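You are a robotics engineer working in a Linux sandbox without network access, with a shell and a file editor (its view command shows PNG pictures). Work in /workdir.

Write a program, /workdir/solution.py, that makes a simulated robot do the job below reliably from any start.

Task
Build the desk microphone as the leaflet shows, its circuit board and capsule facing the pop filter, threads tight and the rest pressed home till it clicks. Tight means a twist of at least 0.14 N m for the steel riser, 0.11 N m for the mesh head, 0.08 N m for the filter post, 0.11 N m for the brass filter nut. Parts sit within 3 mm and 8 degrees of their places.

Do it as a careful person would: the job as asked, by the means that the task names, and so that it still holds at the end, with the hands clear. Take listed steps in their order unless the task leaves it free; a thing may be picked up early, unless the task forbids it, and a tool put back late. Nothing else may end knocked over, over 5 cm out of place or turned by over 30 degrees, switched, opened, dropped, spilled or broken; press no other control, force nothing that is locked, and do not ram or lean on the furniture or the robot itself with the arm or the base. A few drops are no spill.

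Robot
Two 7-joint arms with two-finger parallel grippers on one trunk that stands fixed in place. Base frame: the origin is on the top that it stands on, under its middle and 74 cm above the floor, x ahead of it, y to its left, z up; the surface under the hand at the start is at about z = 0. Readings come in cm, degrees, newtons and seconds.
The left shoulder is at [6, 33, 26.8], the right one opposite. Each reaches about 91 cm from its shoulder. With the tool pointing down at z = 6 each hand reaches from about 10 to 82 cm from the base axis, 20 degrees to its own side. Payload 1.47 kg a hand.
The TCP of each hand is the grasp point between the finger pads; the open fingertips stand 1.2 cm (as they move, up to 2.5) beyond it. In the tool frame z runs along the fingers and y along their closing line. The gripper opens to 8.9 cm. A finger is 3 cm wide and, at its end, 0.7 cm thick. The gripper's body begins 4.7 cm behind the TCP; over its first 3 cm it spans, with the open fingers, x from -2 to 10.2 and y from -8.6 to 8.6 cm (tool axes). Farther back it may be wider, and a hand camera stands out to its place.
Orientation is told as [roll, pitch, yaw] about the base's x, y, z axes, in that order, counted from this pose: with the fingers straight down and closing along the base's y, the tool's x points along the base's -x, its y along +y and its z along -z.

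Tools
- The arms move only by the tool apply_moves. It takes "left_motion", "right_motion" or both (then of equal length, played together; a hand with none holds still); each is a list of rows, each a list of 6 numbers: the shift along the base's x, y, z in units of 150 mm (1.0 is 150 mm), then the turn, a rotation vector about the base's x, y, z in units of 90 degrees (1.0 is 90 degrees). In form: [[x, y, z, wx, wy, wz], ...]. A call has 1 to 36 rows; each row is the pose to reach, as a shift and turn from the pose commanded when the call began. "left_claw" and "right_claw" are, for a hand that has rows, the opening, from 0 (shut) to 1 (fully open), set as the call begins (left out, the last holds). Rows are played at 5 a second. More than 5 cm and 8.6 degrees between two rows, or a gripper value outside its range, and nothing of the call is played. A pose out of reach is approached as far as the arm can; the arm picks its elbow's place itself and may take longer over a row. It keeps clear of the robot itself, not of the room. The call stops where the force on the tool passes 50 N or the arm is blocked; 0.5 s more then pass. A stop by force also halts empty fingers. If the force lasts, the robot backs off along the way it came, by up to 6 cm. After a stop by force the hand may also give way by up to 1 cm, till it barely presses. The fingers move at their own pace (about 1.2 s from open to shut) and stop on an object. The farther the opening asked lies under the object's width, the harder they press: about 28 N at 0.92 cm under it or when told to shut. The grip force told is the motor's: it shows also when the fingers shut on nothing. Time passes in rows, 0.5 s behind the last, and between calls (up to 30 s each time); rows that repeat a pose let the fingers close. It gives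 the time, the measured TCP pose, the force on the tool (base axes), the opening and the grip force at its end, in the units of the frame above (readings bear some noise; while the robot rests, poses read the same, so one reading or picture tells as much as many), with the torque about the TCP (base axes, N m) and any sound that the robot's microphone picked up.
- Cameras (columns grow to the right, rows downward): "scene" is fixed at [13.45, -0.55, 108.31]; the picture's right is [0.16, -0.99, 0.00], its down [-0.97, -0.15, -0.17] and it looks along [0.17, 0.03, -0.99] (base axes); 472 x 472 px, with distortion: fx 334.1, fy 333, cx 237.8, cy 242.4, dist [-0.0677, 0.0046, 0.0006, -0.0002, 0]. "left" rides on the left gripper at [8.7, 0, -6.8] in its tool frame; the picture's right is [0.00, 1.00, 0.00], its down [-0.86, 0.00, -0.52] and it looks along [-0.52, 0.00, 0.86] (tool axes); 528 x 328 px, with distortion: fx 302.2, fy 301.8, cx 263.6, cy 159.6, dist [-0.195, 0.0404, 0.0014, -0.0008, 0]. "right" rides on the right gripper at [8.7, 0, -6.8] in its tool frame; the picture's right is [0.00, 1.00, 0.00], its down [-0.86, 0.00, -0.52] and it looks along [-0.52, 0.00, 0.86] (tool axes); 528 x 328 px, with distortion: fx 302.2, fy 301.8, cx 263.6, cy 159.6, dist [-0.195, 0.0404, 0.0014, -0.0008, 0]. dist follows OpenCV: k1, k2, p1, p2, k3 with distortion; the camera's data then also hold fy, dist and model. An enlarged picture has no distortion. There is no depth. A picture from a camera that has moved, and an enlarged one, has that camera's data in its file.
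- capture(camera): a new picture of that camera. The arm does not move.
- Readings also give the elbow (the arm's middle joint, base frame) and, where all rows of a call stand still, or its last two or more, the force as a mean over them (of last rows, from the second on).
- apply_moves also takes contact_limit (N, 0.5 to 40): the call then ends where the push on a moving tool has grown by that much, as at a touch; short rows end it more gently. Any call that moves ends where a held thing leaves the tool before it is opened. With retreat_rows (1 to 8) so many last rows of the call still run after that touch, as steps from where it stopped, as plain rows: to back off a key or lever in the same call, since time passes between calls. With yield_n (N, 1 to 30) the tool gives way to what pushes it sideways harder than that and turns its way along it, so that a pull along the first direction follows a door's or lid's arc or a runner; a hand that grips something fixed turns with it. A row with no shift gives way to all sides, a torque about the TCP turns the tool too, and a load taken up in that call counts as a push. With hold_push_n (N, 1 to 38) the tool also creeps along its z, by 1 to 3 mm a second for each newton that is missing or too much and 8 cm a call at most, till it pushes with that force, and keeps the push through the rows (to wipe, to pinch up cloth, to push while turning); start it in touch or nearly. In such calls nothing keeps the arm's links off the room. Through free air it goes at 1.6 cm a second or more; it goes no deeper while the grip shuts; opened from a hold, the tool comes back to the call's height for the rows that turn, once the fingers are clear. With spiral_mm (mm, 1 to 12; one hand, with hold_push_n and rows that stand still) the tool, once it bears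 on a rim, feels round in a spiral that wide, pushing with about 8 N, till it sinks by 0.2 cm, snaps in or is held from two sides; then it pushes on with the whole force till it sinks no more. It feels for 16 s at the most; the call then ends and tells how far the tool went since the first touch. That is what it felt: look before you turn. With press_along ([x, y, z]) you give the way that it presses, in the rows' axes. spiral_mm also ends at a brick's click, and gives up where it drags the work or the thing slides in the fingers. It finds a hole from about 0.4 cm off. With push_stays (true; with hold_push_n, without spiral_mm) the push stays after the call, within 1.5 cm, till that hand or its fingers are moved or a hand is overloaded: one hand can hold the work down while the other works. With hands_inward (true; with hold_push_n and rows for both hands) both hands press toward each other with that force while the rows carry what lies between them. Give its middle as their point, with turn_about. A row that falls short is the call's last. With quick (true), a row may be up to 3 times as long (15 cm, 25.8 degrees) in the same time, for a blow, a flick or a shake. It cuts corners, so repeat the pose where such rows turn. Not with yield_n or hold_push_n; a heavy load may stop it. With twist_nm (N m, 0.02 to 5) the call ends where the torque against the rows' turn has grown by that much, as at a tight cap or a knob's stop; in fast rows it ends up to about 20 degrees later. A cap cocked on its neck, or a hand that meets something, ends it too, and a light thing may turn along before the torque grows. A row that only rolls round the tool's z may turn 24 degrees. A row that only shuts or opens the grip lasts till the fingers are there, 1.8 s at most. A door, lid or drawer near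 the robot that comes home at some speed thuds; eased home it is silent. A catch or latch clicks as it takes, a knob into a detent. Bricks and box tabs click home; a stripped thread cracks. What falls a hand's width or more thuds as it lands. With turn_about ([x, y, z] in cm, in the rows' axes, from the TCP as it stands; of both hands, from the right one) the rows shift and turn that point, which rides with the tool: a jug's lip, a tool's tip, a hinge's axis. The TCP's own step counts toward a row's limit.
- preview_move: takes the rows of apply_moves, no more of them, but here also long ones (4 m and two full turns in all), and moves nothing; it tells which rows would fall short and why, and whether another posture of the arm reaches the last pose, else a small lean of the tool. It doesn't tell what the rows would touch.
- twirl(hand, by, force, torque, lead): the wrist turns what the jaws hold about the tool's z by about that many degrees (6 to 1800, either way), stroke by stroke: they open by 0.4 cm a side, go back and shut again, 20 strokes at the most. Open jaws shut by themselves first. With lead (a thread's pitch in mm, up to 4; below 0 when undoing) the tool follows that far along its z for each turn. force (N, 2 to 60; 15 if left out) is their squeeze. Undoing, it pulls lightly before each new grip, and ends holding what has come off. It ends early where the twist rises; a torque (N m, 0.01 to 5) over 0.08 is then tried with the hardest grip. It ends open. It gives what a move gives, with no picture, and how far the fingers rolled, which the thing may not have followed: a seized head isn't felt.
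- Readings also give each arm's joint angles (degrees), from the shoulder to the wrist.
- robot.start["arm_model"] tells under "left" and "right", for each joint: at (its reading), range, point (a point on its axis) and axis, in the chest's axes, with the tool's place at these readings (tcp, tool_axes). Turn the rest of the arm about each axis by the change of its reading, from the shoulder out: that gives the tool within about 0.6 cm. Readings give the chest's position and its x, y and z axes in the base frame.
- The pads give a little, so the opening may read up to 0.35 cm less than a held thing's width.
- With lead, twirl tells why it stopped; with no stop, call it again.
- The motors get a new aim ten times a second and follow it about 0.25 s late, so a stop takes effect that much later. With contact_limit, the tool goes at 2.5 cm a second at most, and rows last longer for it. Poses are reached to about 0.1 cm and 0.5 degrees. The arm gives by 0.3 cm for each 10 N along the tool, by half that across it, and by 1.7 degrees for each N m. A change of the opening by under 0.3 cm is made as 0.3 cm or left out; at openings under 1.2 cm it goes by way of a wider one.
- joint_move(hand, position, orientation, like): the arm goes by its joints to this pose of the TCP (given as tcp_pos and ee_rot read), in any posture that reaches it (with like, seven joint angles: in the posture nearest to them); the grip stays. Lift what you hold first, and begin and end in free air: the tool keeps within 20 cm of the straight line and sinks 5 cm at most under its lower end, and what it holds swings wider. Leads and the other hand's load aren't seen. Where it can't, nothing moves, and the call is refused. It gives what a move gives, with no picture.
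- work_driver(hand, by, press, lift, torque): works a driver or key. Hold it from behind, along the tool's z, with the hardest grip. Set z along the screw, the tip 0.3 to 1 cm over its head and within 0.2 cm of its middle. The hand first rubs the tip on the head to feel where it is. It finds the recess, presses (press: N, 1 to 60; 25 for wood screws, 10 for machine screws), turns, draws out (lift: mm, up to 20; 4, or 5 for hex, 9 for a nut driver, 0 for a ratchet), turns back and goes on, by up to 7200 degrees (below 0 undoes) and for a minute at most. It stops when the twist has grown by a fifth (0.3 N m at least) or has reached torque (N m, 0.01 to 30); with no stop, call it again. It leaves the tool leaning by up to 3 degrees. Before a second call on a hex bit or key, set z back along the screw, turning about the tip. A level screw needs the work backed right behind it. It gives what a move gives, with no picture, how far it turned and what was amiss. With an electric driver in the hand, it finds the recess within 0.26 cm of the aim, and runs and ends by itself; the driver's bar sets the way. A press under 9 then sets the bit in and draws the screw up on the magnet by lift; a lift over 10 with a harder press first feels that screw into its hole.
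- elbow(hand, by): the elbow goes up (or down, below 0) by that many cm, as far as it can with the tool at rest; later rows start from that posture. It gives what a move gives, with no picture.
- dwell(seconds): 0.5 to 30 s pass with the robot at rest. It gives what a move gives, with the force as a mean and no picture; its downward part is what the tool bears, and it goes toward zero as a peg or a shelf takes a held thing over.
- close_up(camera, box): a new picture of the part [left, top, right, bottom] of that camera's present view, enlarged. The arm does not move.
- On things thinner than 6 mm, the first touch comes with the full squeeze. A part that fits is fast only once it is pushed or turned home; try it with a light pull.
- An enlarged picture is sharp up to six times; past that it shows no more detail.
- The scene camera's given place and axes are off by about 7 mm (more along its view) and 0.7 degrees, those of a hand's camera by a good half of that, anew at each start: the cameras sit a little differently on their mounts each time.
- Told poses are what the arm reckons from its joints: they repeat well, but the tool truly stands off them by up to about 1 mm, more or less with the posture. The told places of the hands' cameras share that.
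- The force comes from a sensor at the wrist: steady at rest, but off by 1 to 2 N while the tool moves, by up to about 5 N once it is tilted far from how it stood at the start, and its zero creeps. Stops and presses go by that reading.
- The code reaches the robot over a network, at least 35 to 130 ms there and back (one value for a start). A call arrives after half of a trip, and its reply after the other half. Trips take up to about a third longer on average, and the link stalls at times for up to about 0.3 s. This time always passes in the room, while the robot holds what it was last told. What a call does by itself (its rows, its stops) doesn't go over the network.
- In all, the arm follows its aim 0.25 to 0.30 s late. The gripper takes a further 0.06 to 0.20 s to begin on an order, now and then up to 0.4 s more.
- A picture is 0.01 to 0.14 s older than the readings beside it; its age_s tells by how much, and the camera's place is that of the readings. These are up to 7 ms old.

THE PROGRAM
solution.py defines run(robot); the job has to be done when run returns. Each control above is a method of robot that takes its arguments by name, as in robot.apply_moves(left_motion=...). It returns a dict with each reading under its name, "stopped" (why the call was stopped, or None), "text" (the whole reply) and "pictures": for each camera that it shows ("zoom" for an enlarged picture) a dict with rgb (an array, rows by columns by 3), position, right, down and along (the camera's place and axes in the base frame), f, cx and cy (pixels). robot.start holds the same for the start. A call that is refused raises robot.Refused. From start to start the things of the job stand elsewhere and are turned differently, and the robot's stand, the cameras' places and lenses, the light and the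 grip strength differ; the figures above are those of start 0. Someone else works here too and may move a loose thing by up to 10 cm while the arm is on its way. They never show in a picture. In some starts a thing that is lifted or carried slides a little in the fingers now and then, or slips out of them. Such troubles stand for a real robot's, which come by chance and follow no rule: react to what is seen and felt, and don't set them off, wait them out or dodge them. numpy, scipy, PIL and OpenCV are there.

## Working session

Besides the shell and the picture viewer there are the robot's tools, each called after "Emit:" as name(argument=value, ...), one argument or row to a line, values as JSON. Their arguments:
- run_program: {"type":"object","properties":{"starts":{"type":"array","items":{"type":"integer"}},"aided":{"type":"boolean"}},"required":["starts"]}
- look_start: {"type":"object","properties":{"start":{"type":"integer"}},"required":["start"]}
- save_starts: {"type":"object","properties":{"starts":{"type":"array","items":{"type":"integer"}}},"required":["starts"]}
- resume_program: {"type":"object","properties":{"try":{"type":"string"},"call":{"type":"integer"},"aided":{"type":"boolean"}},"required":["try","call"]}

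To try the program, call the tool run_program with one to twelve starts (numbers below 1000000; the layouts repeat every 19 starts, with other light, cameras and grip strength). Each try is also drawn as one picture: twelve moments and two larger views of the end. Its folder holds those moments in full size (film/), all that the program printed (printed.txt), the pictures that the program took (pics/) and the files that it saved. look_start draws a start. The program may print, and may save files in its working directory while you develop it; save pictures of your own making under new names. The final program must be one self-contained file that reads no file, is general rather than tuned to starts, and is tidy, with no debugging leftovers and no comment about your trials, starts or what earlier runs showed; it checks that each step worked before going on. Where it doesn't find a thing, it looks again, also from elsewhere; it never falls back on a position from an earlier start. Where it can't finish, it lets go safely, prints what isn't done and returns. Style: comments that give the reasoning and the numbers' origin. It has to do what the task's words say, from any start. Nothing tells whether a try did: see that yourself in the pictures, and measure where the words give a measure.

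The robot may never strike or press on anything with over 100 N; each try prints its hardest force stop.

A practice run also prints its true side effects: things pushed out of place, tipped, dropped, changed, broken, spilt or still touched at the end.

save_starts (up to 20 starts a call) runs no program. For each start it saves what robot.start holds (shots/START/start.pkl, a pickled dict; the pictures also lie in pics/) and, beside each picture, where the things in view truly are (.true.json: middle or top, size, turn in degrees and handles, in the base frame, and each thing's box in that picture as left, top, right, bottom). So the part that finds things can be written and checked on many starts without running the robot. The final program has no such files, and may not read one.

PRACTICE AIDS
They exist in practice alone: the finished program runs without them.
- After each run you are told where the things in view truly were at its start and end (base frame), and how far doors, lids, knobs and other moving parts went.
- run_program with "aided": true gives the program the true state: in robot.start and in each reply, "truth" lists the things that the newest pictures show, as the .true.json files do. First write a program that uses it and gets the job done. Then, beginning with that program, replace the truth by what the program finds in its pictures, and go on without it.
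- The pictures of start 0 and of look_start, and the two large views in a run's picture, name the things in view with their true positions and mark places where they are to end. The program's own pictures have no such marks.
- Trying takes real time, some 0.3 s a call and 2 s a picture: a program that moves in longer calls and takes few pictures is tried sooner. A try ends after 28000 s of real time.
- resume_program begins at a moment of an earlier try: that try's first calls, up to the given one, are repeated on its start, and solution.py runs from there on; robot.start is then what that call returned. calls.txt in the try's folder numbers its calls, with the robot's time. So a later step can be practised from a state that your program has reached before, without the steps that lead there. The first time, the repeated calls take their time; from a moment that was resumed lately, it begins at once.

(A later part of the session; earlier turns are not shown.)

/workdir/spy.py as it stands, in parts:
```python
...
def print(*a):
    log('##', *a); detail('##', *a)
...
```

```bash
cd /workdir && sed -n 880,1080p solution.py
```

```text
        self.load, self.parked = None, False
        self.sounds, self.stopped = '', ''      # what has been heard, and why the last move ended early
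        self.read(robot.start)
        # Parked, the arm stretches out and back. That turns its shoulder and elbow away from the other arm's work.
        self.rest = self.stance(125, 50)

    def read(self, reply):
        told = {key[len(self.side) + 1:]: value for key, value in reply.items() if key.startswith(self.side)}
        self.T = pose(told['tcp_pos'] + self.bias,
                      Rotation.from_euler('xyz', told['ee_rot'], degrees=True).as_matrix() @ TOOL_DOWN)
        self.q, self.opening = np.array(told['joint angles'], float), told['width']
        self.gripping = told['gripper_force'] > 5 and self.opening > 0.3
        self.force, self.torque = np.array(told['contact_force'], float), np.array(told['torque'], float)
        self.sounds += ' '.join(line for line in reply['text'].split('\n') if line.startswith('heard'))

    def check_hold(self):
        """The jaws are told to shut all the time, so they close in when a part gets away."""
        load = self.load
        if self.opening > load.width - 0.3 and 'left the tool' not in self.stopped:
            return
        self.read(self.robot.dwell(seconds=1.5))
        if self.opening < 0.15:
            self.load = None
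            load.part.lose(self.T[:3, 3])
            raise Setback(f'the {load.part.name} slipped out of the fingers')
        if self.opening < load.width - 0.3:
            self.load = load._replace(width=self.opening)
            raise Setback(f'the {load.part.name} has shifted in the fingers')

    @property
    def height(self):
        return self.T[2, 3]

    # ---- moves
    def follow(self, poses, opening=None, **options):
        """Plays the poses as rows. Returns whether a limit among the options ended them early."""
        self.parked = False
        poses = list(poses) or [self.T]
        if opening is not None:
            options[self.side + '_claw'] = float(np.clip(opening / FULL_OPENING, 0, 1))
        while poses:
            # A call's turns are told from its first pose, so they have to stay under half a turn.
            turning = np.cumsum([apart(A, B)[1] for A, B in zip([self.T] + poses, poses[:36])])
            count = max(1, int((turning < 165).sum()))
            self.call('apply_moves', **self.rows(poses[:count]), **options)
            if 'left the tool' in self.stopped:     # check_hold has found nothing amiss, so go on
                poses = poses[np.argmin([sum(apart(self.T, T)) for T in poses[:count]]):]
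                continue
            goal, poses = poses[count - 1], poses[count:]
            if self.stopped and 'blocked' not in self.stopped and {'contact_limit', 'twist_nm', 'hold_push_n'} & set(options):
                return True
            shift, turn = apart(self.T, goal)
            if self.stopped or (turn > 15 if 'hold_push_n' in options else turn > 5 or shift > 1.5):
                raise Setback(f"the {self.side} arm didn't get to where it was sent")
        return False

    def rows(self, poses):
        rows, turn = [], np.zeros(3)
        for T in poses:
            short = rotvec(T[:3, :3] @ self.T[:3, :3].T)
            turn = min(short, short - 360 * unit(short), key=lambda each: np.linalg.norm(each - turn))   # past half a turn
            rows.append(np.r_[(T[:3, 3] - self.T[:3, 3]) / 15, turn / 90].round(5).tolist())
        return {self.side + '_motion': rows}

    def nudge(self, shift=(0, 0, 0), yaw=0.0):
        """A small step from the commanded pose, which under load is not where the tool is; then a short rest."""
        self.call('apply_moves', **{self.side + '_motion': [[*(np.array(shift) / 15).tolist(), 0, 0, yaw / 90]] * 3})

    def can_follow(self, poses):
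        """Asks the robot whether its own body and joints allow this way."""
        poses = [self.T] + poses
        while len(poses) > 37:      # the pose that is missed the least is left out, till they fit into one call
            flat = np.array([(T[:3] * [10, 10, 10, 1]).ravel() for T in poses])
            steps, skips = (np.linalg.norm(flat[k:] - flat[:-k], axis=1) for k in (1, 2))
            del poses[1 + np.argmin(steps[1:] + steps[:-1] - 0.9 * skips)]
        try:
            return 'would fall short' not in self.robot.preview_move(**self.rows(poses[1:]))['text']
        except self.robot.Refused:
            return False

    def call(self, control, **arguments):
        try:
            reply = getattr(self.robot, control)(**arguments)
        except self.robot.Refused as refusal:
            raise Setback(f'a move of the {self.side} arm was refused ({refusal})') from None
        self.read(reply)
        self.stopped = reply['stopped'] or ''
        if self.load:
            self.check_hold()

    def go(self, T, opening=None, step=3.0, **options):
        return self.follow(way(self.T, T, step), opening, **options)

    def rise(self, by, step=3.0, **options):
        return self.go(shifted(self.T, by * Z), step=step, **options)

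    def rest_a_moment(self):
        """The readings of a tool at rest are means, and free of the errors that moving brings."""
        self.call('dwell', seconds=0.6)

    def jaws(self, opening):
        self.follow([self.T], opening)

    def push(self, force, **options):
        self.follow([self.T] * 6, hold_push_n=force, **options)

    def ease(self, zero, ways=(1, 1, 1)):
        """Lets the arm's spring go slack in these directions; zero is the force read in free air."""
        self.nudge((self.force - zero) * GIVE * ways)

    def jump(self, T, q):
        """To the pose T by the joints, in the posture q. Only for an empty hand, high over the bench."""
        for bearing in (55, 10):        # the robot finds no way where the straight line leads over its shoulder
            with suppress(Setback):
                return self.by_joints(T, q)
            self.by_joints(*self.stance(bearing))
        return self.by_joints(T, q)

    def by_joints(self, T, q):
        self.parked = False
        angles = Rotation.from_matrix(T[:3, :3] @ TOOL_DOWN).as_euler('xyz', degrees=True)
        self.call('joint_move', hand=self.side, position=T[:3, 3].tolist(), orientation=angles.tolist(), like=q.tolist())
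        if apart(self.T, T)[0] > 1.5:
            raise Setback(f"the {self.side} arm didn't get to where it was sent")

    def stance(self, bearing, reach=36):
        """A high pose with the arm swung outward by so many degrees and the wrist unwound, and its posture."""
        bearing *= self.outward
        T = pose(self.chain.shoulder + reach * level(bearing) + 14 * Z, tool_axes(bearing + 180))
        return T, self.postures(T)[0]

    def strain(self, points):
        """A cost for working at these points: the arm does best from 28 to 48 cm off its shoulder."""
        span = np.linalg.norm((points - self.chain.shoulder)[..., :2], axis=-1)
        return 0.02 * (np.abs(span - 38) - 10).clip(min=0) ** 2

    def postures(self, T):
        """The elbow-up postures that reach T, those far from the joints' limits first."""
        base = -self.outward * heading(T[:3, 3] - self.chain.shoulder)
        wrist = wrap(-180 + self.outward * yaw_of(T) + base)
        wrists = [wrist] + [wrist - 360 * np.sign(wrist)] * int(abs(wrist) > 150)
        found = [self.chain.solve(T, [base, -20, 0, 130, 0, 80, q7], 0.5, 60) for q7 in wrists]
        return sorted((q for q in found if q is not None and self.chain.margin(q) > JOINT_MARGIN),
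                      key=lambda q: -self.chain.margin(q))

    # ---- pictures
    def wide(self):
        return self.robot.capture(camera=self.side)['pictures'][self.side]

    def enlarged(self, points, margin):
        """An enlarged picture of these points (given in the camera's axes) and a margin round them."""
        pixels = self.lens.project(points)
        low, high = pixels.min(0), pixels.max(0)
        half = (high - low) / 2 + margin * self.lens.scale(np.mean(points, 0))
        half = np.array([WIDTH, HEIGHT]) / 2 * np.clip(max(2 * half / [WIDTH, HEIGHT]), 1 / 6, 1)     # sharp up to 6 times
        middle = np.clip((low + high) / 2, half, [WIDTH, HEIGHT] - half)
        frame = np.r_[middle - half, middle + half].round().astype(int).tolist()
        return self.robot.close_up(camera=self.side, box=frame)['pictures']['zoom']

    def view(self, points=None, margin=1.0):
        """A new picture, wide or enlarged round the points."""
        picture = self.wide() if points is None else self.enlarged(apply(inv(self.T @ self.mount), points), margin)
        axes = Rotation.from_matrix(np.array([picture[key] for key in ('right', 'down', 'along')]).T).as_matrix()
        # The camera's told place is steadier than the TCP's reading, so the tool's pose is taken from it.
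        T = pose(picture['position'], axes) @ inv(TOLD_MOUNT)
        self.bias += 0.3 * (T - self.T)[:3, 3]
        self.T = T
        view = View(picture, T @ self.mount)
        view.blocked = view.cover(finger_solids(self.opening), T, 0.01 * view.focal[0])
        if self.load:
            view.blocked |= view.cover(self.load.part.solids, T @ self.load.G, 5)
        return view

    def calibrate(self):
        """Works out the camera's true place from the fingers, seen open and shut against the bench.
        Returns whether the pictures bear it out: a true fit has 0.7 or more, one that is a finger off has 0.3."""
        self.jaws(FULL_OPENING)
        mount, pictures = rough_mount(self.wide()), []
        for state, side in (('open', (1, 1, 1)), ('open', (1, -1, 1)), ('shut', None)):
            ends = np.reshape(FINGER_EDGES[state], (-1, 3))
            if state == 'shut':
                self.follow([self.T] * 2, 0)
            points = ends * side if side else np.vstack([ends, ends * [1, -1, 1]])
            pictures.append((self.enlarged(apply(inv(mount), points), 0.6), state))
        self.jaws(FULL_OPENING)
        self.mount, support = exact_mount(pictures, mount)
        self.cast = colour_cast(self.view())
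        return support > 0.6


# ======================================================================================
# What stands in the hand's way, as balls: rows of x, y, z and radius.
# ======================================================================================
ROOMY = 4.0         # cm: a gap counts no more for being wider than this
CELL = 1.5          # cm: the grid on which the leaflet, the bin and the like are mapped
LOW = 14.0          # only the pale leaflet is taller than this; the soldering station comes next, at 13.5
HIGH = 36.0         # the TCP's height for free moves: 10 cm over the tallest thing, the leaflet


def balls(points, radius):
    return np.c_[points, np.full(len(points), radius)]
```

```bash
cd /workdir && awk '$2>700 && $2<1100' runs/064_start513/calls.txt | awk '{printf "%s:%s:%s  ", $1,$2,$4} END{print ""}'; ls runs/064_start513/pics | grep png | awk -F_ '$1>520 && $1<690' | tr '\n' ' '
```

```text
416:702.5:joint_move  417:702.6:preview_move  418:702.8:preview_move  419:702.9:capture  420:705.8:apply_moves  421:705.8:capture  422:706.0:close_up  423:708.6:apply_moves  424:712.2:apply_moves  425:713.6:apply_moves  426:713.8:preview_move  427:720.0:apply_moves  428:724.8:apply_moves  429:730.2:apply_moves  430:731.3:apply_moves  431:732.4:apply_moves  432:733.7:apply_moves  433:734.9:apply_moves  434:736.7:apply_moves  435:736.9:preview_move  436:739.7:apply_moves  437:741.3:apply_moves  438:744.0:joint_move  439:744.1:preview_move  440:744.2:preview_move  441:744.3:capture  442:744.5:close_up  443:747.5:apply_moves  444:747.6:capture  445:747.8:close_up  446:749.6:apply_moves  447:753.0:apply_moves  448:754.8:apply_moves  449:755.0:preview_move  450:758.8:apply_moves  451:760.9:dwell  452:761.0:preview_move  453:763.9:apply_moves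  454:765.9:apply_moves  455:767.3:joint_move  456:767.4:capture  457:767.6:close_up  458:768.3:close_up  459:771.3:joint_move  460:771.4:preview_move  461:771.5:preview_move  462:771.6:capture  463:771.8:close_up  464:772.1:close_up  465:775.2:apply_moves  466:775.3:capture  467:775.4:close_up  468:777.3:apply_moves  469:780.9:apply_moves  470:782.3:apply_moves  471:782.5:preview_move  472:787.5:apply_moves  473:792.8:apply_moves  474:793.9:apply_moves  475:795.0:apply_moves  476:796.2:apply_moves  477:797.4:apply_moves  478:798.8:apply_moves  479:799.1:preview_move  480:802.1:apply_moves  481:803.7:apply_moves  482:808.0:joint_move  483:808.1:preview_move  484:808.3:preview_move  485:808.4:capture  486:811.2:apply_moves  487:811.3:capture  488:811.5:close_up  489:814.2:apply_moves  490:817.8:apply_moves  491:819.2:apply_moves  492:819.4:preview_move  493:825.6:apply_moves  494:830.4:apply_moves  495:835.8:apply_moves  496:836.9:apply_moves  497:838.0:apply_moves  498:839.2:apply_moves  499:840.4:apply_moves  500:842.2:apply_moves  501:842.4:preview_move  502:845.3:apply_moves  503:846.9:apply_moves  504:849.5:joint_move  505:849.6:preview_move  506:849.7:preview_move  507:849.8:capture  508:852.7:apply_moves  509:852.7:capture  510:852.9:close_up  511:854.7:apply_moves  512:858.3:apply_moves  513:859.7:apply_moves  514:859.8:preview_move  515:867.5:apply_moves  516:867.5:capture  517:867.8:close_up  518:868.3:close_up  519:870.2:apply_moves  520:871.4:dwell  521:873.3:apply_moves  522:875.1:apply_moves  523:880.7:apply_moves  524:881.9:apply_moves  525:883.1:apply_moves  526:884.3:apply_moves  527:885.5:apply_moves  528:886.7:apply_moves  529:887.9:apply_moves  530:889.1:apply_moves  531:890.3:apply_moves  532:891.5:apply_moves  533:892.7:apply_moves  534:894.0:apply_moves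  535:895.1:apply_moves  536:896.4:apply_moves  537:897.6:apply_moves  538:899.2:apply_moves  539:900.6:preview_move  540:902.2:apply_moves  541:906.8:joint_move  542:908.4:apply_moves  543:913.5:joint_move  544:913.6:preview_move  545:913.9:preview_move  546:914.0:capture  547:917.0:apply_moves  548:917.1:capture  549:917.3:close_up  550:918.8:apply_moves  551:922.4:apply_moves  552:924.3:apply_moves  553:924.5:preview_move  554:926.8:apply_moves  555:928.8:dwell  556:928.9:preview_move  557:931.5:apply_moves  558:936.4:joint_move  559:938.2:apply_moves  560:942.0:joint_move  561:942.1:capture  562:942.2:close_up  563:946.7:joint_move  564:948.9:apply_moves  565:953.8:joint_move  566:953.9:preview_move  567:954.0:preview_move  568:954.1:capture  569:956.9:apply_moves  570:957.0:capture  571:957.1:close_up  572:958.4:apply_moves  573:962.0:apply_moves  574:963.9:apply_moves  575:964.1:preview_move  576:970.1:apply_moves  577:970.2:capture  578:970.5:close_up  579:970.7:close_up  580:972.0:apply_moves  581:973.2:dwell  582:981.0:apply_moves  583:982.9:apply_moves  584:984.7:apply_moves  585:985.9:apply_moves  586:987.1:apply_moves  587:988.1:apply_moves  588:989.1:apply_moves  589:989.2:close_up  590:989.8:preview_move  591:991.8:apply_moves  592:995.8:joint_move  593:1000.3:joint_move  594:1000.4:preview_move  595:1000.7:preview_move  596:1000.8:capture  597:1003.7:apply_moves  598:1003.8:capture  599:1003.9:close_up  600:1006.9:apply_moves  601:1010.5:apply_moves  602:1012.4:apply_moves  603:1012.8:preview_move  604:1019.2:apply_moves  605:1021.4:apply_moves  606:1026.8:apply_moves  607:1028.0:apply_moves  608:1029.2:apply_moves  609:1030.5:apply_moves  610:1032.3:apply_moves  611:1033.0:preview_move  612:1035.6:apply_moves  613:1036.8:apply_moves  614:1039.2:joint_move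  615:1039.3:preview_move  616:1039.6:preview_move  617:1039.7:capture  618:1042.6:apply_moves  619:1042.7:capture  620:1042.8:close_up  621:1044.7:apply_moves  622:1048.1:apply_moves  623:1050.0:apply_moves  624:1050.4:preview_move  625:1057.3:apply_moves  626:1057.4:capture  627:1057.7:close_up  628:1058.3:close_up  629:1060.1:apply_moves  630:1061.3:dwell  631:1069.0:apply_moves  632:1070.8:apply_moves  633:1072.0:apply_moves  634:1073.2:apply_moves  635:1082.2:apply_moves  636:1083.7:apply_moves  637:1086.5:apply_moves  638:1087.8:apply_moves  639:1090.2:apply_moves  640:1091.5:apply_moves  641:1094.3:apply_moves  642:1096.2:apply_moves  643:1098.6:apply_moves  
536_right.png 538_right.png 539_zoom.png 559_right.png 561_right.png 562_zoom.png 569_right.png 570_zoom.png 571_zoom.png 600_left.png 602_left.png 603_zoom.png 615_right.png 616_zoom.png 622_left.png 625_left.png 626_zoom.png 632_left.png 633_zoom.png 634_zoom.png 644_zoom.png 651_right.png 653_right.png 654_zoom.png 673_right.png 675_right.png 676_zoom.png 682_right.png 683_zoom.png 684_zoom.png 
```

```bash
cd /workdir && awk '$2>=1098' runs/064_start513/calls.txt | awk '{printf "%s:%s:%s ", $1,$2,substr($4,1,5)} END{print ""}'; ls runs/064_start513/pics | grep png | awk -F_ '$1>=684' | sort -n | tr '\n' ' '; ls runs/064_start513/film; cat mk2.sh; ls src 2>/dev/null
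```

```text
643:1098.6:apply 644:1100.2:apply 645:1103.0:apply 646:1105.0:apply 647:1107.4:apply 648:1108.6:apply 649:1111.4:apply 650:1113.4:apply 651:1115.8:apply 652:1117.0:apply 653:1119.8:apply 654:1121.5:apply 655:1123.9:apply 656:1125.1:apply 657:1128.0:apply 658:1129.9:apply 659:1138.9:apply 660:1140.5:apply 661:1143.3:apply 662:1145.3:apply 663:1146.9:apply 664:1148.1:apply 665:1149.9:apply 666:1151.9:apply 667:1153.1:apply 668:1154.3:apply 669:1155.9:apply 670:1157.8:apply 671:1159.0:apply 672:1160.2:apply 673:1161.4:apply 674:1162.8:apply 675:1163.3:previ 676:1164.9:apply 677:1166.3:apply 678:1168.4:joint 679:1168.5:previ 680:1168.6:previ 681:1168.7:captu 682:1171.7:apply 683:1171.8:captu 684:1172.0:close 685:1173.4:apply 686:1177.0:apply 687:1178.4:apply 688:1178.6:previ 689:1184.4:apply 690:1184.5:captu 691:1184.8:close 692:1185.3:close 693:1187.8:apply 694:1189.0:dwell 695:1191.7:apply 696:1193.5:apply 697:1194.7:apply 698:1195.9:apply 699:1202.9:apply 700:1205.0:apply 701:1207.7:apply 702:1209.2:apply 703:1211.6:apply 704:1212.6:apply 705:1215.4:apply 706:1216.8:apply 707:1219.2:apply 708:1220.8:apply 709:1223.6:apply 710:1225.0:apply 711:1227.5:apply 712:1228.6:apply 713:1231.5:apply 714:1232.8:apply 715:1235.2:apply 716:1236.5:apply 717:1239.3:apply 718:1240.7:apply 719:1249.9:apply 720:1251.1:apply 721:1253.9:apply 722:1255.3:apply 723:1262.1:apply 724:1263.7:apply 725:1266.5:apply 726:1267.9:apply 727:1269.1:apply 728:1270.3:apply 729:1271.9:apply 730:1273.2:apply 731:1274.4:apply 732:1275.4:apply 733:1277.0:apply 734:1278.4:apply 735:1279.7:apply 736:1280.8:apply 737:1282.0:apply 738:1283.2:apply 739:1284.5:apply 740:1285.8:apply 741:1287.0:apply 742:1288.2:apply 743:1289.4:apply 744:1290.6:apply 745:1291.8:apply 746:1293.0:apply 747:1294.2:apply 748:1295.4:apply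 749:1296.6:apply 750:1297.8:apply 751:1299.0:apply 752:1300.9:apply 753:1301.2:previ 754:1303.2:apply 755:1305.0:apply 756:1308.7:joint 757:1308.8:previ 758:1308.9:previ 759:1309.0:captu 760:1311.9:apply 761:1312.0:captu 762:1312.1:close 763:1313.4:apply 764:1317.0:apply 765:1318.4:apply 766:1318.6:previ 767:1320.0:apply 768:1320.2:previ 769:1326.4:apply 770:1330.2:apply 771:1331.3:apply 772:1332.5:apply 773:1333.5:apply 774:1334.7:apply 775:1336.3:apply 776:1338.2:apply 777:1338.3:previ 778:1340.7:apply 779:1342.5:apply 780:1343.9:joint 781:1344.0:previ 782:1344.1:previ 783:1344.2:captu 784:1344.3:close 785:1344.7:close 786:1347.4:apply 787:1347.5:captu 788:1347.6:close 789:1348.9:apply 790:1352.5:apply 791:1353.9:apply 792:1354.0:previ 793:1361.4:apply 794:1361.5:captu 795:1361.8:close 796:1365.5:apply 797:1365.6:close 798:1365.8:close 799:1367.5:apply 800:1368.7:dwell 801:1370.9:apply 802:1372.7:apply 803:1374.1:apply 804:1378.7:apply 805:1380.5:apply 806:1381.7:apply 807:1382.9:apply 808:1383.9:apply 809:1385.7:apply 810:1385.8:close 811:1386.9:previ 812:1388.5:apply 813:1392.8:joint 814:1394.2:apply 815:1398.4:joint 816:1398.5:previ 817:1398.8:previ 818:1398.8:captu 819:1399.0:close 820:1401.9:apply 821:1402.0:captu 822:1402.2:close 823:1403.4:apply 824:1407.0:apply 825:1408.4:apply 826:1408.7:previ 827:1416.3:apply 828:1418.9:apply 829:1419.0:captu 830:1419.4:close 831:1419.5:close 832:1421.3:apply 833:1422.5:dwell 834:1425.2:apply 835:1427.1:apply 836:1428.3:apply 837:1429.5:apply 838:1433.9:apply 839:1434.9:apply 840:1436.9:apply 841:1438.1:apply 842:1439.5:apply 843:1440.5:apply 844:1442.6:apply 845:1443.8:apply 846:1445.2:apply 847:1446.8:apply 848:1448.8:apply 849:1450.2:apply 850:1451.8:apply 851:1453.5:apply 852:1455.5:apply 853:1456.8:apply 854:1458.5:apply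 855:1459.9:apply 856:1461.9:apply 857:1463.1:apply 858:1464.7:apply 859:1466.3:apply 860:1468.3:apply 861:1469.7:apply 862:1471.3:apply 863:1472.9:apply 864:1475.0:apply 865:1476.4:apply 866:1478.0:apply 867:1479.0:apply 868:1481.0:apply 869:1482.2:apply 870:1483.6:apply 871:1485.2:apply 872:1487.2:apply 873:1488.6:apply 874:1490.2:apply 875:1491.2:apply 876:1493.2:apply 877:1494.4:apply 878:1496.0:apply 879:1497.6:apply 880:1499.7:apply 881:1500.8:apply 882:1502.4:apply 883:1503.9:apply 884:1505.9:apply 885:1507.3:apply 886:1508.9:apply 887:1510.1:apply 888:1512.1:apply 889:1513.3:apply 890:1514.9:apply 891:1516.1:apply 892:1518.1:apply 893:1519.3:apply 894:1520.7:apply 895:1522.3:apply 896:1524.3:apply 897:1526.0:apply 898:1527.6:apply 899:1528.6:apply 900:1530.6:apply 901:1531.8:apply 902:1533.4:apply 903:1535.0:apply 904:1537.0:apply 905:1538.5:apply 906:1540.0:apply 907:1541.1:apply 908:1543.0:apply 909:1544.5:apply 910:1546.1:apply 911:1547.2:apply 912:1549.3:apply 913:1550.7:apply 914:1552.3:apply 915:1553.7:apply 916:1555.7:apply 917:1556.9:apply 918:1558.5:apply 919:1559.9:apply 920:1561.9:apply 921:1563.3:apply 922:1564.9:apply 923:1566.1:apply 924:1568.2:apply 925:1569.5:apply 926:1571.0:apply 927:1572.6:apply 928:1574.6:apply 929:1576.0:apply 930:1577.6:apply 931:1579.2:apply 932:1581.2:apply 933:1582.6:apply 934:1584.2:apply 935:1585.7:apply 936:1587.7:apply 937:1588.9:apply 938:1590.5:apply 939:1591.5:apply 940:1593.5:apply 941:1594.9:apply 942:1596.5:apply 943:1598.1:apply 944:1600.1:apply 945:1601.4:apply 946:1602.8:apply 947:1604.4:apply 948:1606.4:apply 949:1607.6:apply 950:1609.2:apply 951:1610.2:apply 952:1612.3:apply 953:1613.7:apply 954:1615.1:apply 955:1616.5:apply 956:1618.5:apply 957:1619.7:apply 958:1624.7:apply 959:1626.0:apply 960:1628.0:apply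 961:1629.5:apply 962:1632.7:apply 963:1633.8:apply 964:1635.8:apply 965:1637.2:apply 966:1641.8:apply 967:1643.5:apply 968:1645.5:apply 969:1646.9:apply 970:1651.5:apply 971:1652.7:apply 972:1654.7:apply 973:1656.1:apply 974:1657.1:apply 975:1659.1:apply 976:1660.7:apply 977:1660.8:captu 978:1661.2:close 979:1662.1:previ 980:1663.3:apply 981:1667.9:apply 982:1669.7:apply 983:1670.9:dwell 984:1672.1:apply 985:1674.3:apply 986:1677.1:apply 987:1678.7:apply 988:1683.3:apply 989:1684.5:apply 990:1686.5:apply 991:1687.7:apply 992:1691.9:apply 993:1693.5:apply 994:1695.5:apply 995:1696.7:apply 996:1697.8:apply 997:1698.9:apply 998:1700.5:apply 999:1702.4:apply 1000:1703.6:apply 1001:1704.8:apply 1002:1706.0:apply 1003:1707.2:apply 1004:1708.4:apply 1005:1709.6:apply 1006:1710.8:apply 1007:1712.8:apply 1008:1714.2:apply 1009:1714.3:captu 1010:1714.7:close 1011:1716.9:apply 1012:1719.7:apply 1013:1720.9:apply 1014:1722.0:apply 1015:1723.2:apply 1016:1724.8:apply 1017:1726.2:apply 1018:1727.4:apply 1019:1728.6:apply 1020:1729.8:apply 1021:1731.0:apply 1022:1732.2:apply 1023:1733.4:apply 1024:1734.4:apply 1025:1736.0:apply 1026:1737.8:apply 1027:1739.0:apply 1028:1740.2:apply 1029:1741.4:apply 1030:1742.6:apply 1031:1743.8:apply 1032:1745.0:apply 1033:1746.2:apply 1034:1747.4:apply 1035:1748.6:apply 1036:1749.8:apply 1037:1751.0:apply 1038:1753.0:apply 1039:1754.4:apply 1040:1754.5:captu 1041:1754.9:close 1042:1755.8:previ 1043:1757.6:apply 1044:1762.1:joint 
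684_zoom.png 739_right.png 741_right.png 742_zoom.png 748_right.png 749_zoom.png 750_zoom.png 819_right.png 821_right.png 822_zoom.png 844_right.png 845_zoom.png 846_zoom.png 848_right.png 849_zoom.png 855_right.png 856_zoom.png 858_zoom.png 859_zoom.png 871_zoom.png 880_left.png 881_zoom.png 883_left.png 884_zoom.png 891_left.png 892_zoom.png 893_zoom.png 1042_left.png 1043_zoom.png 1075_left.png 1076_zoom.png 1106_left.png 1107_zoom.png 00_0s.png
01_49s.png
02_100s.png
03_172s.png
04_269s.png
05_423s.png
06_590s.png
07_771s.png
08_957s.png
09_1188s.png
10_1460s.png
11_1762s.png
#!/bin/sh
# ./mk2.sh [extra files] -> solution.py = src pieces + extras
cd /workdir; cat src/[a-z]_*.py "$@" > solution.py
a_geom.py
b_shapes.py
c_parts.py
d_view.py
e_arm.py
f_find.py
g_lens.py
h_hand.py
i_room.py
j_bench.py
k_plan.py
l_work.py
m_build.py
n_run.py
```

```bash
cd /workdir && ls runs/064_start506/pics | grep zoom.png | sort -n | awk -F_ '$1>400' | tr '\n' ' '; grep -n "^def \|^class \|    def " solution.py | sed -n '95,260p'
```

```text
427_zoom.png 449_zoom.png 457_zoom.png 458_zoom.png 488_zoom.png 497_zoom.png 498_zoom.png 508_zoom.png 519_zoom.png 541_zoom.png 549_zoom.png 550_zoom.png 609_zoom.png 610_zoom.png 618_zoom.png 619_zoom.png 684_zoom.png 687_zoom.png 695_zoom.png 697_zoom.png 698_zoom.png 708_zoom.png 718_zoom.png 726_zoom.png 727_zoom.png 878_zoom.png 906_zoom.png 933_zoom.png 872:    def __init__(self, robot, side):
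886:    def read(self, reply):
895:    def check_hold(self):
910:    def height(self):
914:    def follow(self, poses, opening=None, **options):
936:    def rows(self, poses):
944:    def nudge(self, shift=(0, 0, 0), yaw=0.0):
948:    def can_follow(self, poses):
960:    def call(self, control, **arguments):
970:    def go(self, T, opening=None, step=3.0, **options):
973:    def rise(self, by, step=3.0, **options):
976:    def rest_a_moment(self):
980:    def jaws(self, opening):
983:    def push(self, force, **options):
986:    def ease(self, zero, ways=(1, 1, 1)):
990:    def jump(self, T, q):
998:    def by_joints(self, T, q):
1005:    def stance(self, bearing, reach=36):
1011:    def strain(self, points):
1016:    def postures(self, T):
1026:    def wide(self):
1029:    def enlarged(self, points, margin):
1039:    def view(self, points=None, margin=1.0):
1053:    def calibrate(self):
1079:def balls(points, radius):
1083:def rod(a, b, radius):
1092:class Clutter:
1095:    def __init__(self):
1100:    def carve(self, view, bare, low):
1115:def gap(T, shape, things):
1130:def headroom(T, shape):
1141:def is_clear(poses, shape, things, least=0.2):
1151:def traced(chain, q, poses, things):
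1168:def upright(T):
1172:def through(*poses):
1177:def roomward(chain, T):
1183:def freest(T, shape, things):
1189:def round_column(chain, poses):
1197:def ways_up(chain, q, T, shape, things):
1224:def thickness(mask):
1229:def patches_of(mask):
1235:class Bench:
1236:    def __init__(self, robot):
1244:    def unheld(self, parts):
1247:    def standing(self):
1250:    def missing(self):
1253:    def foot_yaw(self):
1256:    def built_in(self, part):
1261:    def things(self, hand, without=()):
1275:    def withdraw(self, hand):
1290:    def park(self, hand):
1296:    def ready(self, hand):
1306:    def survey(self):
1317:    def search(self):
1334:    def go_to_lookout(self, hand, place, yaw, pitch):
1344:    def look_round(self, place):
1357:    def look(self, hand, eager=False):
1392:    def behind_column(self, eye, point):
1398:    def next_blob(self, view, colours, scale, known, examined, eager):
1416:    def in_reach(self, view, patch, also_behind):
1424:    def identify(self, hand, parts, outline, at, spread, expected=None):
1445:    def look_on_plate(self, hand):
1451:    def confirm(self, hand, part, rivals):
1457:    def check(self, hand):
1509:def hold_of(name):
1517:def building_grips(part):
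1521:def side_grip(part, point, R, turn=0, drop=0.0):
1543:def turning_grips(part):
1565:def shifting_grips(part):
1584:def next_grips(part):
1588:def seat_goals(bench, hand, load):
1612:def seat_postures(bench, hand, part):
1621:def bench_goals(bench, hand, load):
1636:    def suits(rest, builder):
1654:def routes(bench, chain, start, end, bends, long_way):
1671:def carry_ways(bench, hand, q, start, load, goals, effort=40):
1702:def approaches(part, grip):
1712:def plan_taking(bench, part, grips, goals, wary=25):
1744:def take(bench, plan):
1754:def grasp(bench, plan):
1789:def carry(bench, hand, goals):
1798:def let_go(hand, load, slack):
1806:def lower(hand, by):
1815:def put_down(bench, hand):
1835:def measure_foot(bench, hand):
1853:def measure_held(hand, within=np.inf):
1878:def measure_target(bench, hand, step):
1892:def measure_seated(bench, hand, part, turns=(0,), droop=0):
1905:def measure_loose(bench, hand, part):
1910:def aim(bench, hand, step, goal):
1914:    def hover(foot, back=0.0):
1929:def insert(hand, step, zero):
1932:    def short():
1957:def press(hand, zero):
1970:def snap_in(hand, zero):
1987:def seat(bench, hand, goal):
2000:class Wrench:
2003:    def __init__(self, hand, window, caught):
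2012:    def used(self):
2016:    def rolled(self, T, by, pace):
2022:    def roll(self, by, pace, **options):
2033:    def release(self):
2038:    def regrip(self, at=0.0):
2056:    def run_down(self, until):
2069:    def draw_up(self, goal, limit):
2083:    def back_off(self, by):
2090:    def tighten(self):
2098:    def lift_off(self, by):
2103:def filter_error(bench, hand):
2113:def square_filter(bench, hand, error, goal):
2131:def fasten_filter(bench, wrench):
2159:def screw_in(bench, hand, goal, caught):
2169:def make_fast(bench, hand, goal, caught=False):
2183:def build_in(bench, hand):
2189:def go_over_seat(bench, part):
2208:def take_on_seat(bench, hand, part):
2227:def resume_on_seat(bench, part):
2250:def hindrances(bench, part):
2257:def locate(bench, part):
2264:def set_aside(bench, part):
2276:def advance(bench, part, cleared):
2294:def shut_in(bench):
2306:def attempt(bench, action, *arguments):
2319:def work_on(bench, part):
2328:def leave(bench):
2339:def run(robot):
```

```bash
cd /workdir && cp solution.py /tmp/final_064.py && cat > solution.py <<'EOF'
def run(robot):
    print(robot.start['text'])
    print(robot.start.get('stopped'))
    print(robot.start.get('truth'))
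    robot.capture(camera='right')
    robot.capture(camera='scene')
EOF
sed -n 1505,1832p /tmp/final_064.py
```

```text
# A way to take a part: the tool's pose, the opening on the part, the part's axes when it is put down again.
Grip = namedtuple('Grip', 'T width R merit')


def hold_of(name):
    """The tool's pose in a part's axes when it is held from above to be built in. The jaws lie on the
    frame's rails, and on the faces of the board, the capsule and the filter (there near its balance point)."""
    step = STEPS[name]
    return pose([0, -4.83 * (name == 'filter'), step.tips + tip_reach(step.width)],
                tool_axes(-90 * (name in ('board', 'capsule', 'filter'))))


def building_grips(part):
    return [Grip(part.T @ spin @ hold_of(part.name), STEPS[part.name].width, part.T[:3, :3], 0) for spin in part.spins()]


def side_grip(part, point, R, turn=0, drop=0.0):
    """The grip with the tool's axes R on this point of a part that is then pitched by turn; None if there is none.
    The point comes as far inside the pads as it can with the fingertips off the bench, both when the part is
    taken and when it is let go, so high over the bench as drop."""
    pitch = rot(R[:, 1], turn)
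    after = part.resting(pitch @ part.T[:3, :3], drop * Z)
    aside, deep = (a.ravel() for a in np.mgrid[-1.3:1.31:0.1, 0.1:1.55:0.05])
    merit = np.minimum(np.minimum(deep, 1.55 - np.abs(aside)), 1.0) + 0.02 * (deep - np.abs(aside))
    for axes, height in ((R, point[2] - part.floor()), (pitch @ R, apply(after @ inv(part.T), point)[2])):
        merit[height - axes[2, 0] * aside + axes[2, 2] * deep - 1.55 * abs(axes[2, 0]) < 0.1] = 0
    best = merit.argmax()
    local = (apply(part.T, part.points) - point) @ R + [aside[best], 0, -deep[best]]
    across = local[(np.abs(local[:, 0]) < 1.55) & (local[:, 2] < -0.15) & (local[:, 2] > -4), 1]     # surely between the pads
    if merit[best] < 0.1 or len(across) == 0 or np.ptp(across) > FULL_OPENING - LEAST_SLACK - 0.2:
        return None
    width = np.ptp(across)
    T = pose(point + R @ [-aside[best], across.min() + width / 2, deep[best] - tip_reach(width)], R)
    if gap(T, hand_shape(width + LEAST_SLACK), balls(apply(part.T, part.cloud), 0)) < 0.1:
        return None
    return Grip(T, width, after[:3, :3], 3 * merit[best])


def turning_grips(part):
    """The hand leans toward the part's top as it takes it, and the other way as it puts it down upright.
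    A part that is upside down gets as far as lying, and is then taken again."""
    tilt, grips = part.tilt(), []
    point = apply(part.T, WAISTS[part.name])
    point[2] += 0.25 * (point[2] < part.floor() + 0.8)      # the rim of a flat disc is held in its upper half
    tops = range(0, 360, 30) if tilt > 175 else [heading(part.T[:3, 2])]
    if part.name in EITHER_END:
        tops = [tops[0], tops[0] + 180]
    most = 90 if tilt > 175 else tilt       # let go a little past lying, it could rock back over
    ways = {(np.clip(round(most) - pitch, 0, 35), STEEPEST, 0.0) for pitch in (45, 60, STEEPEST)}
    if part.height < 1.5 and tilt > 70:         # so flat that it is let go just over the bench, and tips the rest of the way
        ways = [(12, STEEPEST, 0.6), (20, STEEPEST, 0.8)] if tilt > 175 else [(10, 60, 0.4), (20, 52, 0.4)]
    for top in tops:
        for lean, pitch, drop in ways:
            turn = min(most, lean + pitch)
            grip = side_grip(part, point, tool_axes(top + 180, -lean), turn, drop)
            if grip:
                grips.append(grip._replace(merit=grip.merit - 0.05 * (tilt - turn) - 0.01 * (turn - lean)))
    return grips


def shifting_grips(part):
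    """Any way to take a part just to put it down elsewhere: also by its ends or its top, with the hand leaning,
    or with the edges of the pads."""
    if not 5 < part.tilt() < 175:
        top = part.height - 0.1
        heights = sorted({min(STEPS[part.name].tips + 0.9, top), max(top - 0.7, min(1.5, top))})
        hold = part.T @ hold_of(part.name)
        yaws = [(yaw_of(hold) + 90 * k, k % 2) for k in range(4)] if part.name in ROLLS else [(30 * k, 0) for k in range(12)]
        places = [(hold[:3, 3] * [1, 1, 0] + Z * (part.floor() + height), yaw, k + cost)
                  for k, height in enumerate(heights) for yaw, cost in yaws]
    else:
        waist, top = apply(part.T, WAISTS[part.name]), heading(part.T[:3, 2])
        waist[2] += 0.25 * (waist[2] < part.floor() + 0.8)
        places = [(waist, top, 0), (waist, top + 180, 0), (part.centre(), top + 90, 1), (part.centre(), top - 90, 1)]
    grips = [(side_grip(part, point + aside * level(yaw), tool_axes(yaw, pitch)), cost + abs(pitch) / 20 + 2 * abs(aside))
             for point, yaw, cost in places for pitch in (0, -20, 20, -35, 40) for aside in (0, -1, 1)]
    return [grip._replace(merit=-cost) for grip, cost in grips if grip]


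def next_grips(part):
    return building_grips(part) if part.tilt() < 5 else turning_grips(part)


def seat_goals(bench, hand, load):
    """The ways to build the held part in, best first. Each is a list of the tool's poses: for sighting
    the target, at home, and along the stroke of a thread."""
    part, step = load.part, STEPS[load.part.name]
    beneath = [built for built in bench.seats if STEPS[built.name].xy == step.xy and built.name != 'filter']
    things = bench.things(hand, [part, bench.foot] + beneath)
    shape = hand_shape(step.width + 1.0)
    # The filter is squared later on, so it may go on askew where the wrist is at its limit.
    spins = [pose(R=rot(Z, angle)) for angle in (0, 12, -12)] if part.name == 'filter' else part.spins()
    homes = [bench.foot.T @ pose([*step.xy, step.home]) @ spin @ inv(load.G) for spin in spins]
    sights = [shifted(T, Z * (step.sight - step.home)) for T in homes]
    rooms = np.array([gap(T, shape, things) for T in homes])
    longest = THREADS[part.name].stroke // SPIN if part.name in THREADS else 0
    options = []
    for k in np.flatnonzero(rooms > 0.1):
        if is_clear(way(sights[k], homes[k]), shape, things, 0.0):
            for steps in {longest, longest * 2 // 3, longest // 2, longest // 3}:
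                stroke = np.arange(k, k - steps - 1, -1) % len(homes)       # clockwise, seen from above
                if rooms[stroke].min() > 0.1:
                    merit = min(rooms[stroke].min(), 2.5) + 0.3 * steps - 3 * (part.name == 'filter' and k > 0)
                    options.append((merit, [sights[k]] + [homes[i] for i in stroke]))
    return [poses for _, poses in sorted(options, key=lambda option: -option[0])]


def seat_postures(bench, hand, part):
    """The ways in which this hand can build in a part that it holds as it should, each with the posture to begin in."""
    things = bench.things(hand, [part])
    for goal in seat_goals(bench, hand, Load(part, inv(hold_of(part.name)), STEPS[part.name].width, np.eye(3))):
        for q in hand.postures(goal[0]):
            if traced(hand.chain, q, goal[1:], things) is not None:
                yield goal, q


def bench_goals(bench, hand, load):
    """The ways to put the held part down, on free spots from which it can be taken further."""
    part, things = load.part, bench.things(hand, [load.part])
    low = things[things[:, 2] < 25]
    spots = np.mgrid[20:57:3.0, -45:46:3.0, 0:1].reshape(3, -1).T
    free = ((cdist(spots[:, :2], low[:, :2]) - low[:, 3]).min(1) - part.size / 2).clip(max=7)
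    if np.allclose(load.R, part.T[:3, :3]):     # it is taken only to be somewhere else
        free[np.linalg.norm(spots - part.centre(), axis=1) < 7] = 0
    # The spot should suit this arm, and the one that is to take the part on to the foot.
    onward = np.array([each.strain(spots) + each.strain(bench.foot.T[:3, 3]) + 100 * (not any(seat_postures(bench, each, part)))
                       for each in bench.hands])
    cost = (hand.strain(spots) + onward.min(0) - free + 0.05 * np.linalg.norm(spots - part.centre(), axis=1)
            + 0.3 * (22 - np.linalg.norm(spots - bench.foot.centre(), axis=1)).clip(min=0))
    shape, tried = hand_shape(load.width + 1.6), []

    def suits(rest, builder):
        T, trial = rest @ inv(load.G), copy.copy(part)
        trial.T = part.righted(rest)
        return gap(T, shape, things) > 1.0 and hand.postures(T) and any(
            gap(then.T, hand_shape(then.width + 1.6), things) > 1.0 and builder.postures(then.T) for then in next_grips(trial))

    for k in np.argsort(cost):
        if free[k] < 1.5 or len(tried) >= 12 or any(np.linalg.norm(spots[k] - spot) < 6 for spot in tried):
            continue
        tried.append(spots[k])
        # A hand that leans far keeps clear of its joints' limits when it points across the arm.
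        outward = heading(spots[k] - hand.chain.shoulder)
        rests = sorted((part.resting(rot(Z, yaw) @ load.R, spots[k]) for yaw in range(0, 360, 20)),
                       key=lambda rest: abs(abs(wrap(yaw_of(rest @ inv(load.G)) - outward)) - 80))
        for rest in islice((rest for rest in rests if suits(rest, bench.hands[onward[:, k].argmin()])), 6):
            yield [shifted(rest, 2.5 * Z) @ inv(load.G), rest @ inv(load.G)]


def routes(bench, chain, start, end, bends, long_way):
    """Ways from start to end, bent aside by the two bends where those are in tight places. The hand is upright while it
    travels. Those come first that stay low till they are beside the foot, since a fall from there does no harm."""
    lifts = (4, 8, 13, 19, 26, 33)[int(max(angle_between(T[:3, 2], -Z) for T in (start, end)) > 10):]
    climbs = [(lift, True) for lift in lifts if lift < 14 and start[2, 3] + lift < end[2, 3] - 4]
    for lift, stay_low in climbs + [(lift, False) for lift in lifts]:
        A = shifted(start, Z * lift + bends[0])
        B = shifted(end, Z * max(2, A[2, 3] - end[2, 3]) + bends[1])
        corners = [upright(B), B, shifted(end, 2 * Z), end]
        if stay_low:
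            line = np.linspace(B[:3, 3], A[:3, 3], 40)
            beside = next((p for p in line if np.linalg.norm((p - bench.foot.centre())[:2]) > 15), line[-1])
            corners[:0] = [pose([*beside[:2], T[2, 3]], corners[0][:3, :3]) for T in (A, B)]
        travel = round_column(chain, [upright(A)] + way(upright(A), corners[0], long_way=long_way))
        yield through(shifted(start, 2 * Z), A, upright(A)) + travel + through(*corners)


def carry_ways(bench, hand, q, start, load, goals, effort=40):
    """Clear ways from start to the goals, each with its goal."""
    things = bench.things(hand, [load.part])
    shape, shoulder = hand_shape(load.width, load), hand.chain.shoulder
    lifted = shifted(start, 2 * Z)
    escapes = [9 * freest(lifted, shape, things)] if not is_clear(way(start, shifted(start, 12 * Z), 2), shape, things) else []
    for goal in goals:
        end = goal[0]
        aside = [10 * roomward(hand.chain, T) for T in (start, end)]
        yaw = wrap(yaw_of(end) - yaw_of(start))
        swing = wrap(heading(end[:3, 3] - shoulder) - heading(start[:3, 3] - shoulder))
        for long_way in (False, True):
            wrist = q[6] + hand.outward * (yaw - 360 * np.sign(yaw) * long_way - swing - np.array([0, SPIN * (len(goal) - 2)]))
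            if np.abs(wrist).max() > 180:
                continue
            for bends in [(0, 0), aside, *product(escapes, (0, aside[1]))]:
                ways = routes(bench, hand.chain, start, end, bends, long_way)
                for poses in islice((poses for poses in ways if is_clear([lifted] + poses, shape, things)), 2):
                    if traced(hand.chain, q, poses + goal[1:], things) is not None:
                        yield way(start, lifted, 1.0) + poses, goal
                        break
            effort -= 1
        if effort <= 0:
            return


# back: from the grip to where the hand last looks;  descent: from a high pose, taken in the posture q, down to there;
# approach: from there to the grip;  onward: the ways in which the part can then be carried, as carry_ways gives them
Plan = namedtuple('Plan', 'part grips hand grip opening back descent q approach onward')


def approaches(part, grip):
    """The part is looked at once more from 7 cm back: with the tool upright, or else leaning as it will grip."""
    top = apply(part.T, part.corners)[:, 2].max()
    back = Z * max(7, top + 4.5 - grip.T[2, 3])
    yield back, upright(shifted(grip.T, back))
    if angle_between(grip.T[:3, 2], -Z) > 10:
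        for back in (grip.T[:3, 2] * back[2] / grip.T[2, 2], back):
            yield back, shifted(grip.T, back)


def plan_taking(bench, part, grips, goals, wary=25):
    """The hand and the grip with which a part can be taken and brought to one of the goals; None if none can.
    Grips within so many degrees as wary of one that has failed are left out."""
    options, candidates = [], grips(part)
    for hand in bench.hands:
        things = bench.things(hand, [part])
        burden = (0.3 * (hand.strain(part.centre()) + hand.strain(bench.foot.T[:3, 3]))
                  + 1.5 * sum(hand is other for other, _ in part.shunned))
        for grip in candidates:
            room = gap(grip.T, hand_shape(grip.width + LEAST_SLACK), things)
            if room > 0.15 and not any(hand is other and alike(grip.T, T, 1, wary) for other, T in part.shunned):
                for q in hand.postures(grip.T):
                    merit = min(room, 2.5) + grip.merit - burden - 0.004 * abs(q[6]) - 0.05 * max(0, 25 - hand.chain.margin(q))
                    options.append((merit, hand, things, grip, room, q))
    failures = dict.fromkeys(bench.hands, 0)
    for _, hand, things, grip, room, q in sorted(options, key=lambda option: -option[0]):
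        opening = min(grip.width + np.clip(2 * room, LEAST_SLACK, 1.8), FULL_OPENING)
        shape, load = hand_shape(opening), Load(part, inv(grip.T) @ part.T, grip.width, grip.R)
        for back, eye in approaches(part, grip) if failures[hand] < 4 else ():
            rise = through(grip.T, shifted(grip.T, back), eye)
            q_eye = traced(hand.chain, q, rise, things) if is_clear([grip.T] + rise, shape, things, 0.0) else None
            higher = q_eye is not None and next(ways_up(hand.chain, q_eye, eye, shape, things), None)
            if higher:
                if any(carry_ways(bench, hand, q, grip.T, load, goals(bench, hand, load), 14)):
                    return Plan(part, grips, hand, grip, opening, back, ([eye] + higher[0])[::-1], higher[1],
                                rise[::-1] + [grip.T], carry_ways(bench, hand, q, grip.T, load, goals(bench, hand, load)))
                failures[hand] += 1
                break
    return None
# ======================================================================================
# Taking, carrying and putting down.
# ======================================================================================
def take(bench, plan):
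    try:
        grasp(bench, plan)
    except Setback as setback:
        plan.part.upsets += isinstance(setback, Moved)
        if not isinstance(setback, Moved) or plan.part.upsets % 3 == 0:
            plan.part.shunned.append((plan.hand, plan.grip.T))      # the next attempt takes another grip
        raise


def grasp(bench, plan):
    """Goes down to the part, looking at it from high and from close by, and shuts the jaws on it."""
    part, hand = plan.part, plan.hand
    bench.ready(hand)
    hand.jump(plan.descent[0], plan.q)
    there = plan.descent[1:] + plan.approach
    if not (hand.can_follow(there) and any(hand.can_follow(there + poses + goal[1:]) for poses, goal in plan.onward)):
        raise Setback(f"the {hand.side} arm can't take the {part.name} that way")
    bench.check(hand)
    hand.follow(plan.descent[1:] + plan.descent[-1:], plan.opening)
    bench.check(hand)
    if not bench.confirm(hand, part, bench.loose):
        part.lose()
        raise Moved(f"the {part.name} isn't where it was")
    grip = min(plan.grips(part), key=lambda grip: sum(apart(grip.T, plan.grip.T) / np.array([1, 10])), default=None)
    if grip is None or not alike(grip.T, plan.grip.T, 1.5, 15) or abs(grip.width - plan.grip.width) > 0.4:
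        raise Moved(f'the {part.name} lies otherwise than it seemed')
    over = shifted(grip.T, plan.back)
    if not is_clear([over] + way(over, grip.T), hand_shape(hand.opening), bench.things(hand, [part]), -0.15):
        raise Setback(f'the {part.name} is too close to something')
    hand.follow(through(hand.T, over))
    if hand.go(grip.T, step=0.5, contact_limit=5) and not alike(hand.T, grip.T, 0.3, 3):
        hand.go(over)
        raise Setback(f'the hand met something on its way to the {part.name}')
    G = inv(hand.T) @ part.T
    G[1, 3] = (inv(grip.T) @ part.T)[1, 3]      # the jaws centre it
    hand.jaws(0)
    if not -0.45 < hand.opening - grip.width < 0.25:    # the pads give a little
        hand.jaws(plan.opening)
        hand.go(over)
        part.lose()
        raise Setback(f'the jaws missed the {part.name}')
    hand.load = Load(part, G, hand.opening, grip.R)


def carry(bench, hand, goals):
    """Brings the held part to the first of the goals that it can, and returns that goal."""
    for poses, goal in carry_ways(bench, hand, hand.q, hand.T, hand.load, goals(bench, hand, hand.load)):
        if hand.can_follow(poses + goal[1:]):
            hand.follow(poses + poses[-1:])
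            return goal
    raise NoWay(f'there is no way to carry the {hand.load.part.name}')


def let_go(hand, load, slack):
    """Opens the jaws and lifts them off the part."""
    hand.load = None
    top = apply(hand.T @ load.G, load.part.corners)[:, 2].max() + 0.5       # the fingers may have slid down it
    hand.jaws(load.width + slack)
    hand.rise(top + 1 - headroom(hand.T, hand_shape(hand.opening)), step=1.0)


def lower(hand, by):
    """Lowers the held part, by so much at most, till what is under it is felt."""
    zero, lowest = hand.force, shifted(hand.T, -by * Z)
    for _ in range(3):      # the sensor's noise may end the way down early
        if not hand.go(lowest, step=0.12, contact_limit=2.5) or (hand.force - zero)[2] > 1.5:
            break
    hand.ease(zero)


def put_down(bench, hand):
    """Sets the held part onto a free spot; if it hasn't been lifted yet and can't be, it stays where it is."""
    part = hand.load.part
    try:
        goal = carry(bench, hand, bench_goals)[-1]
    except NoWay:
        if not alike(hand.T @ hand.load.G, part.T, 0.3, 5):
            raise
        part.shunned.append((hand, hand.T))
    else:
        lower(hand, hand.height - goal[2, 3] + 0.8)
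        part.T, part.merit, part.shunned = part.righted(goal @ hand.load.G), 0.0, []
        if all(abs(part.T[2, 2] - rest[2, 2]) > 0.03 for rest in part.rests):
            part.lose()     # it will tip over into one of its rests
    let_go(hand, hand.load, 1.6)


# ======================================================================================
```

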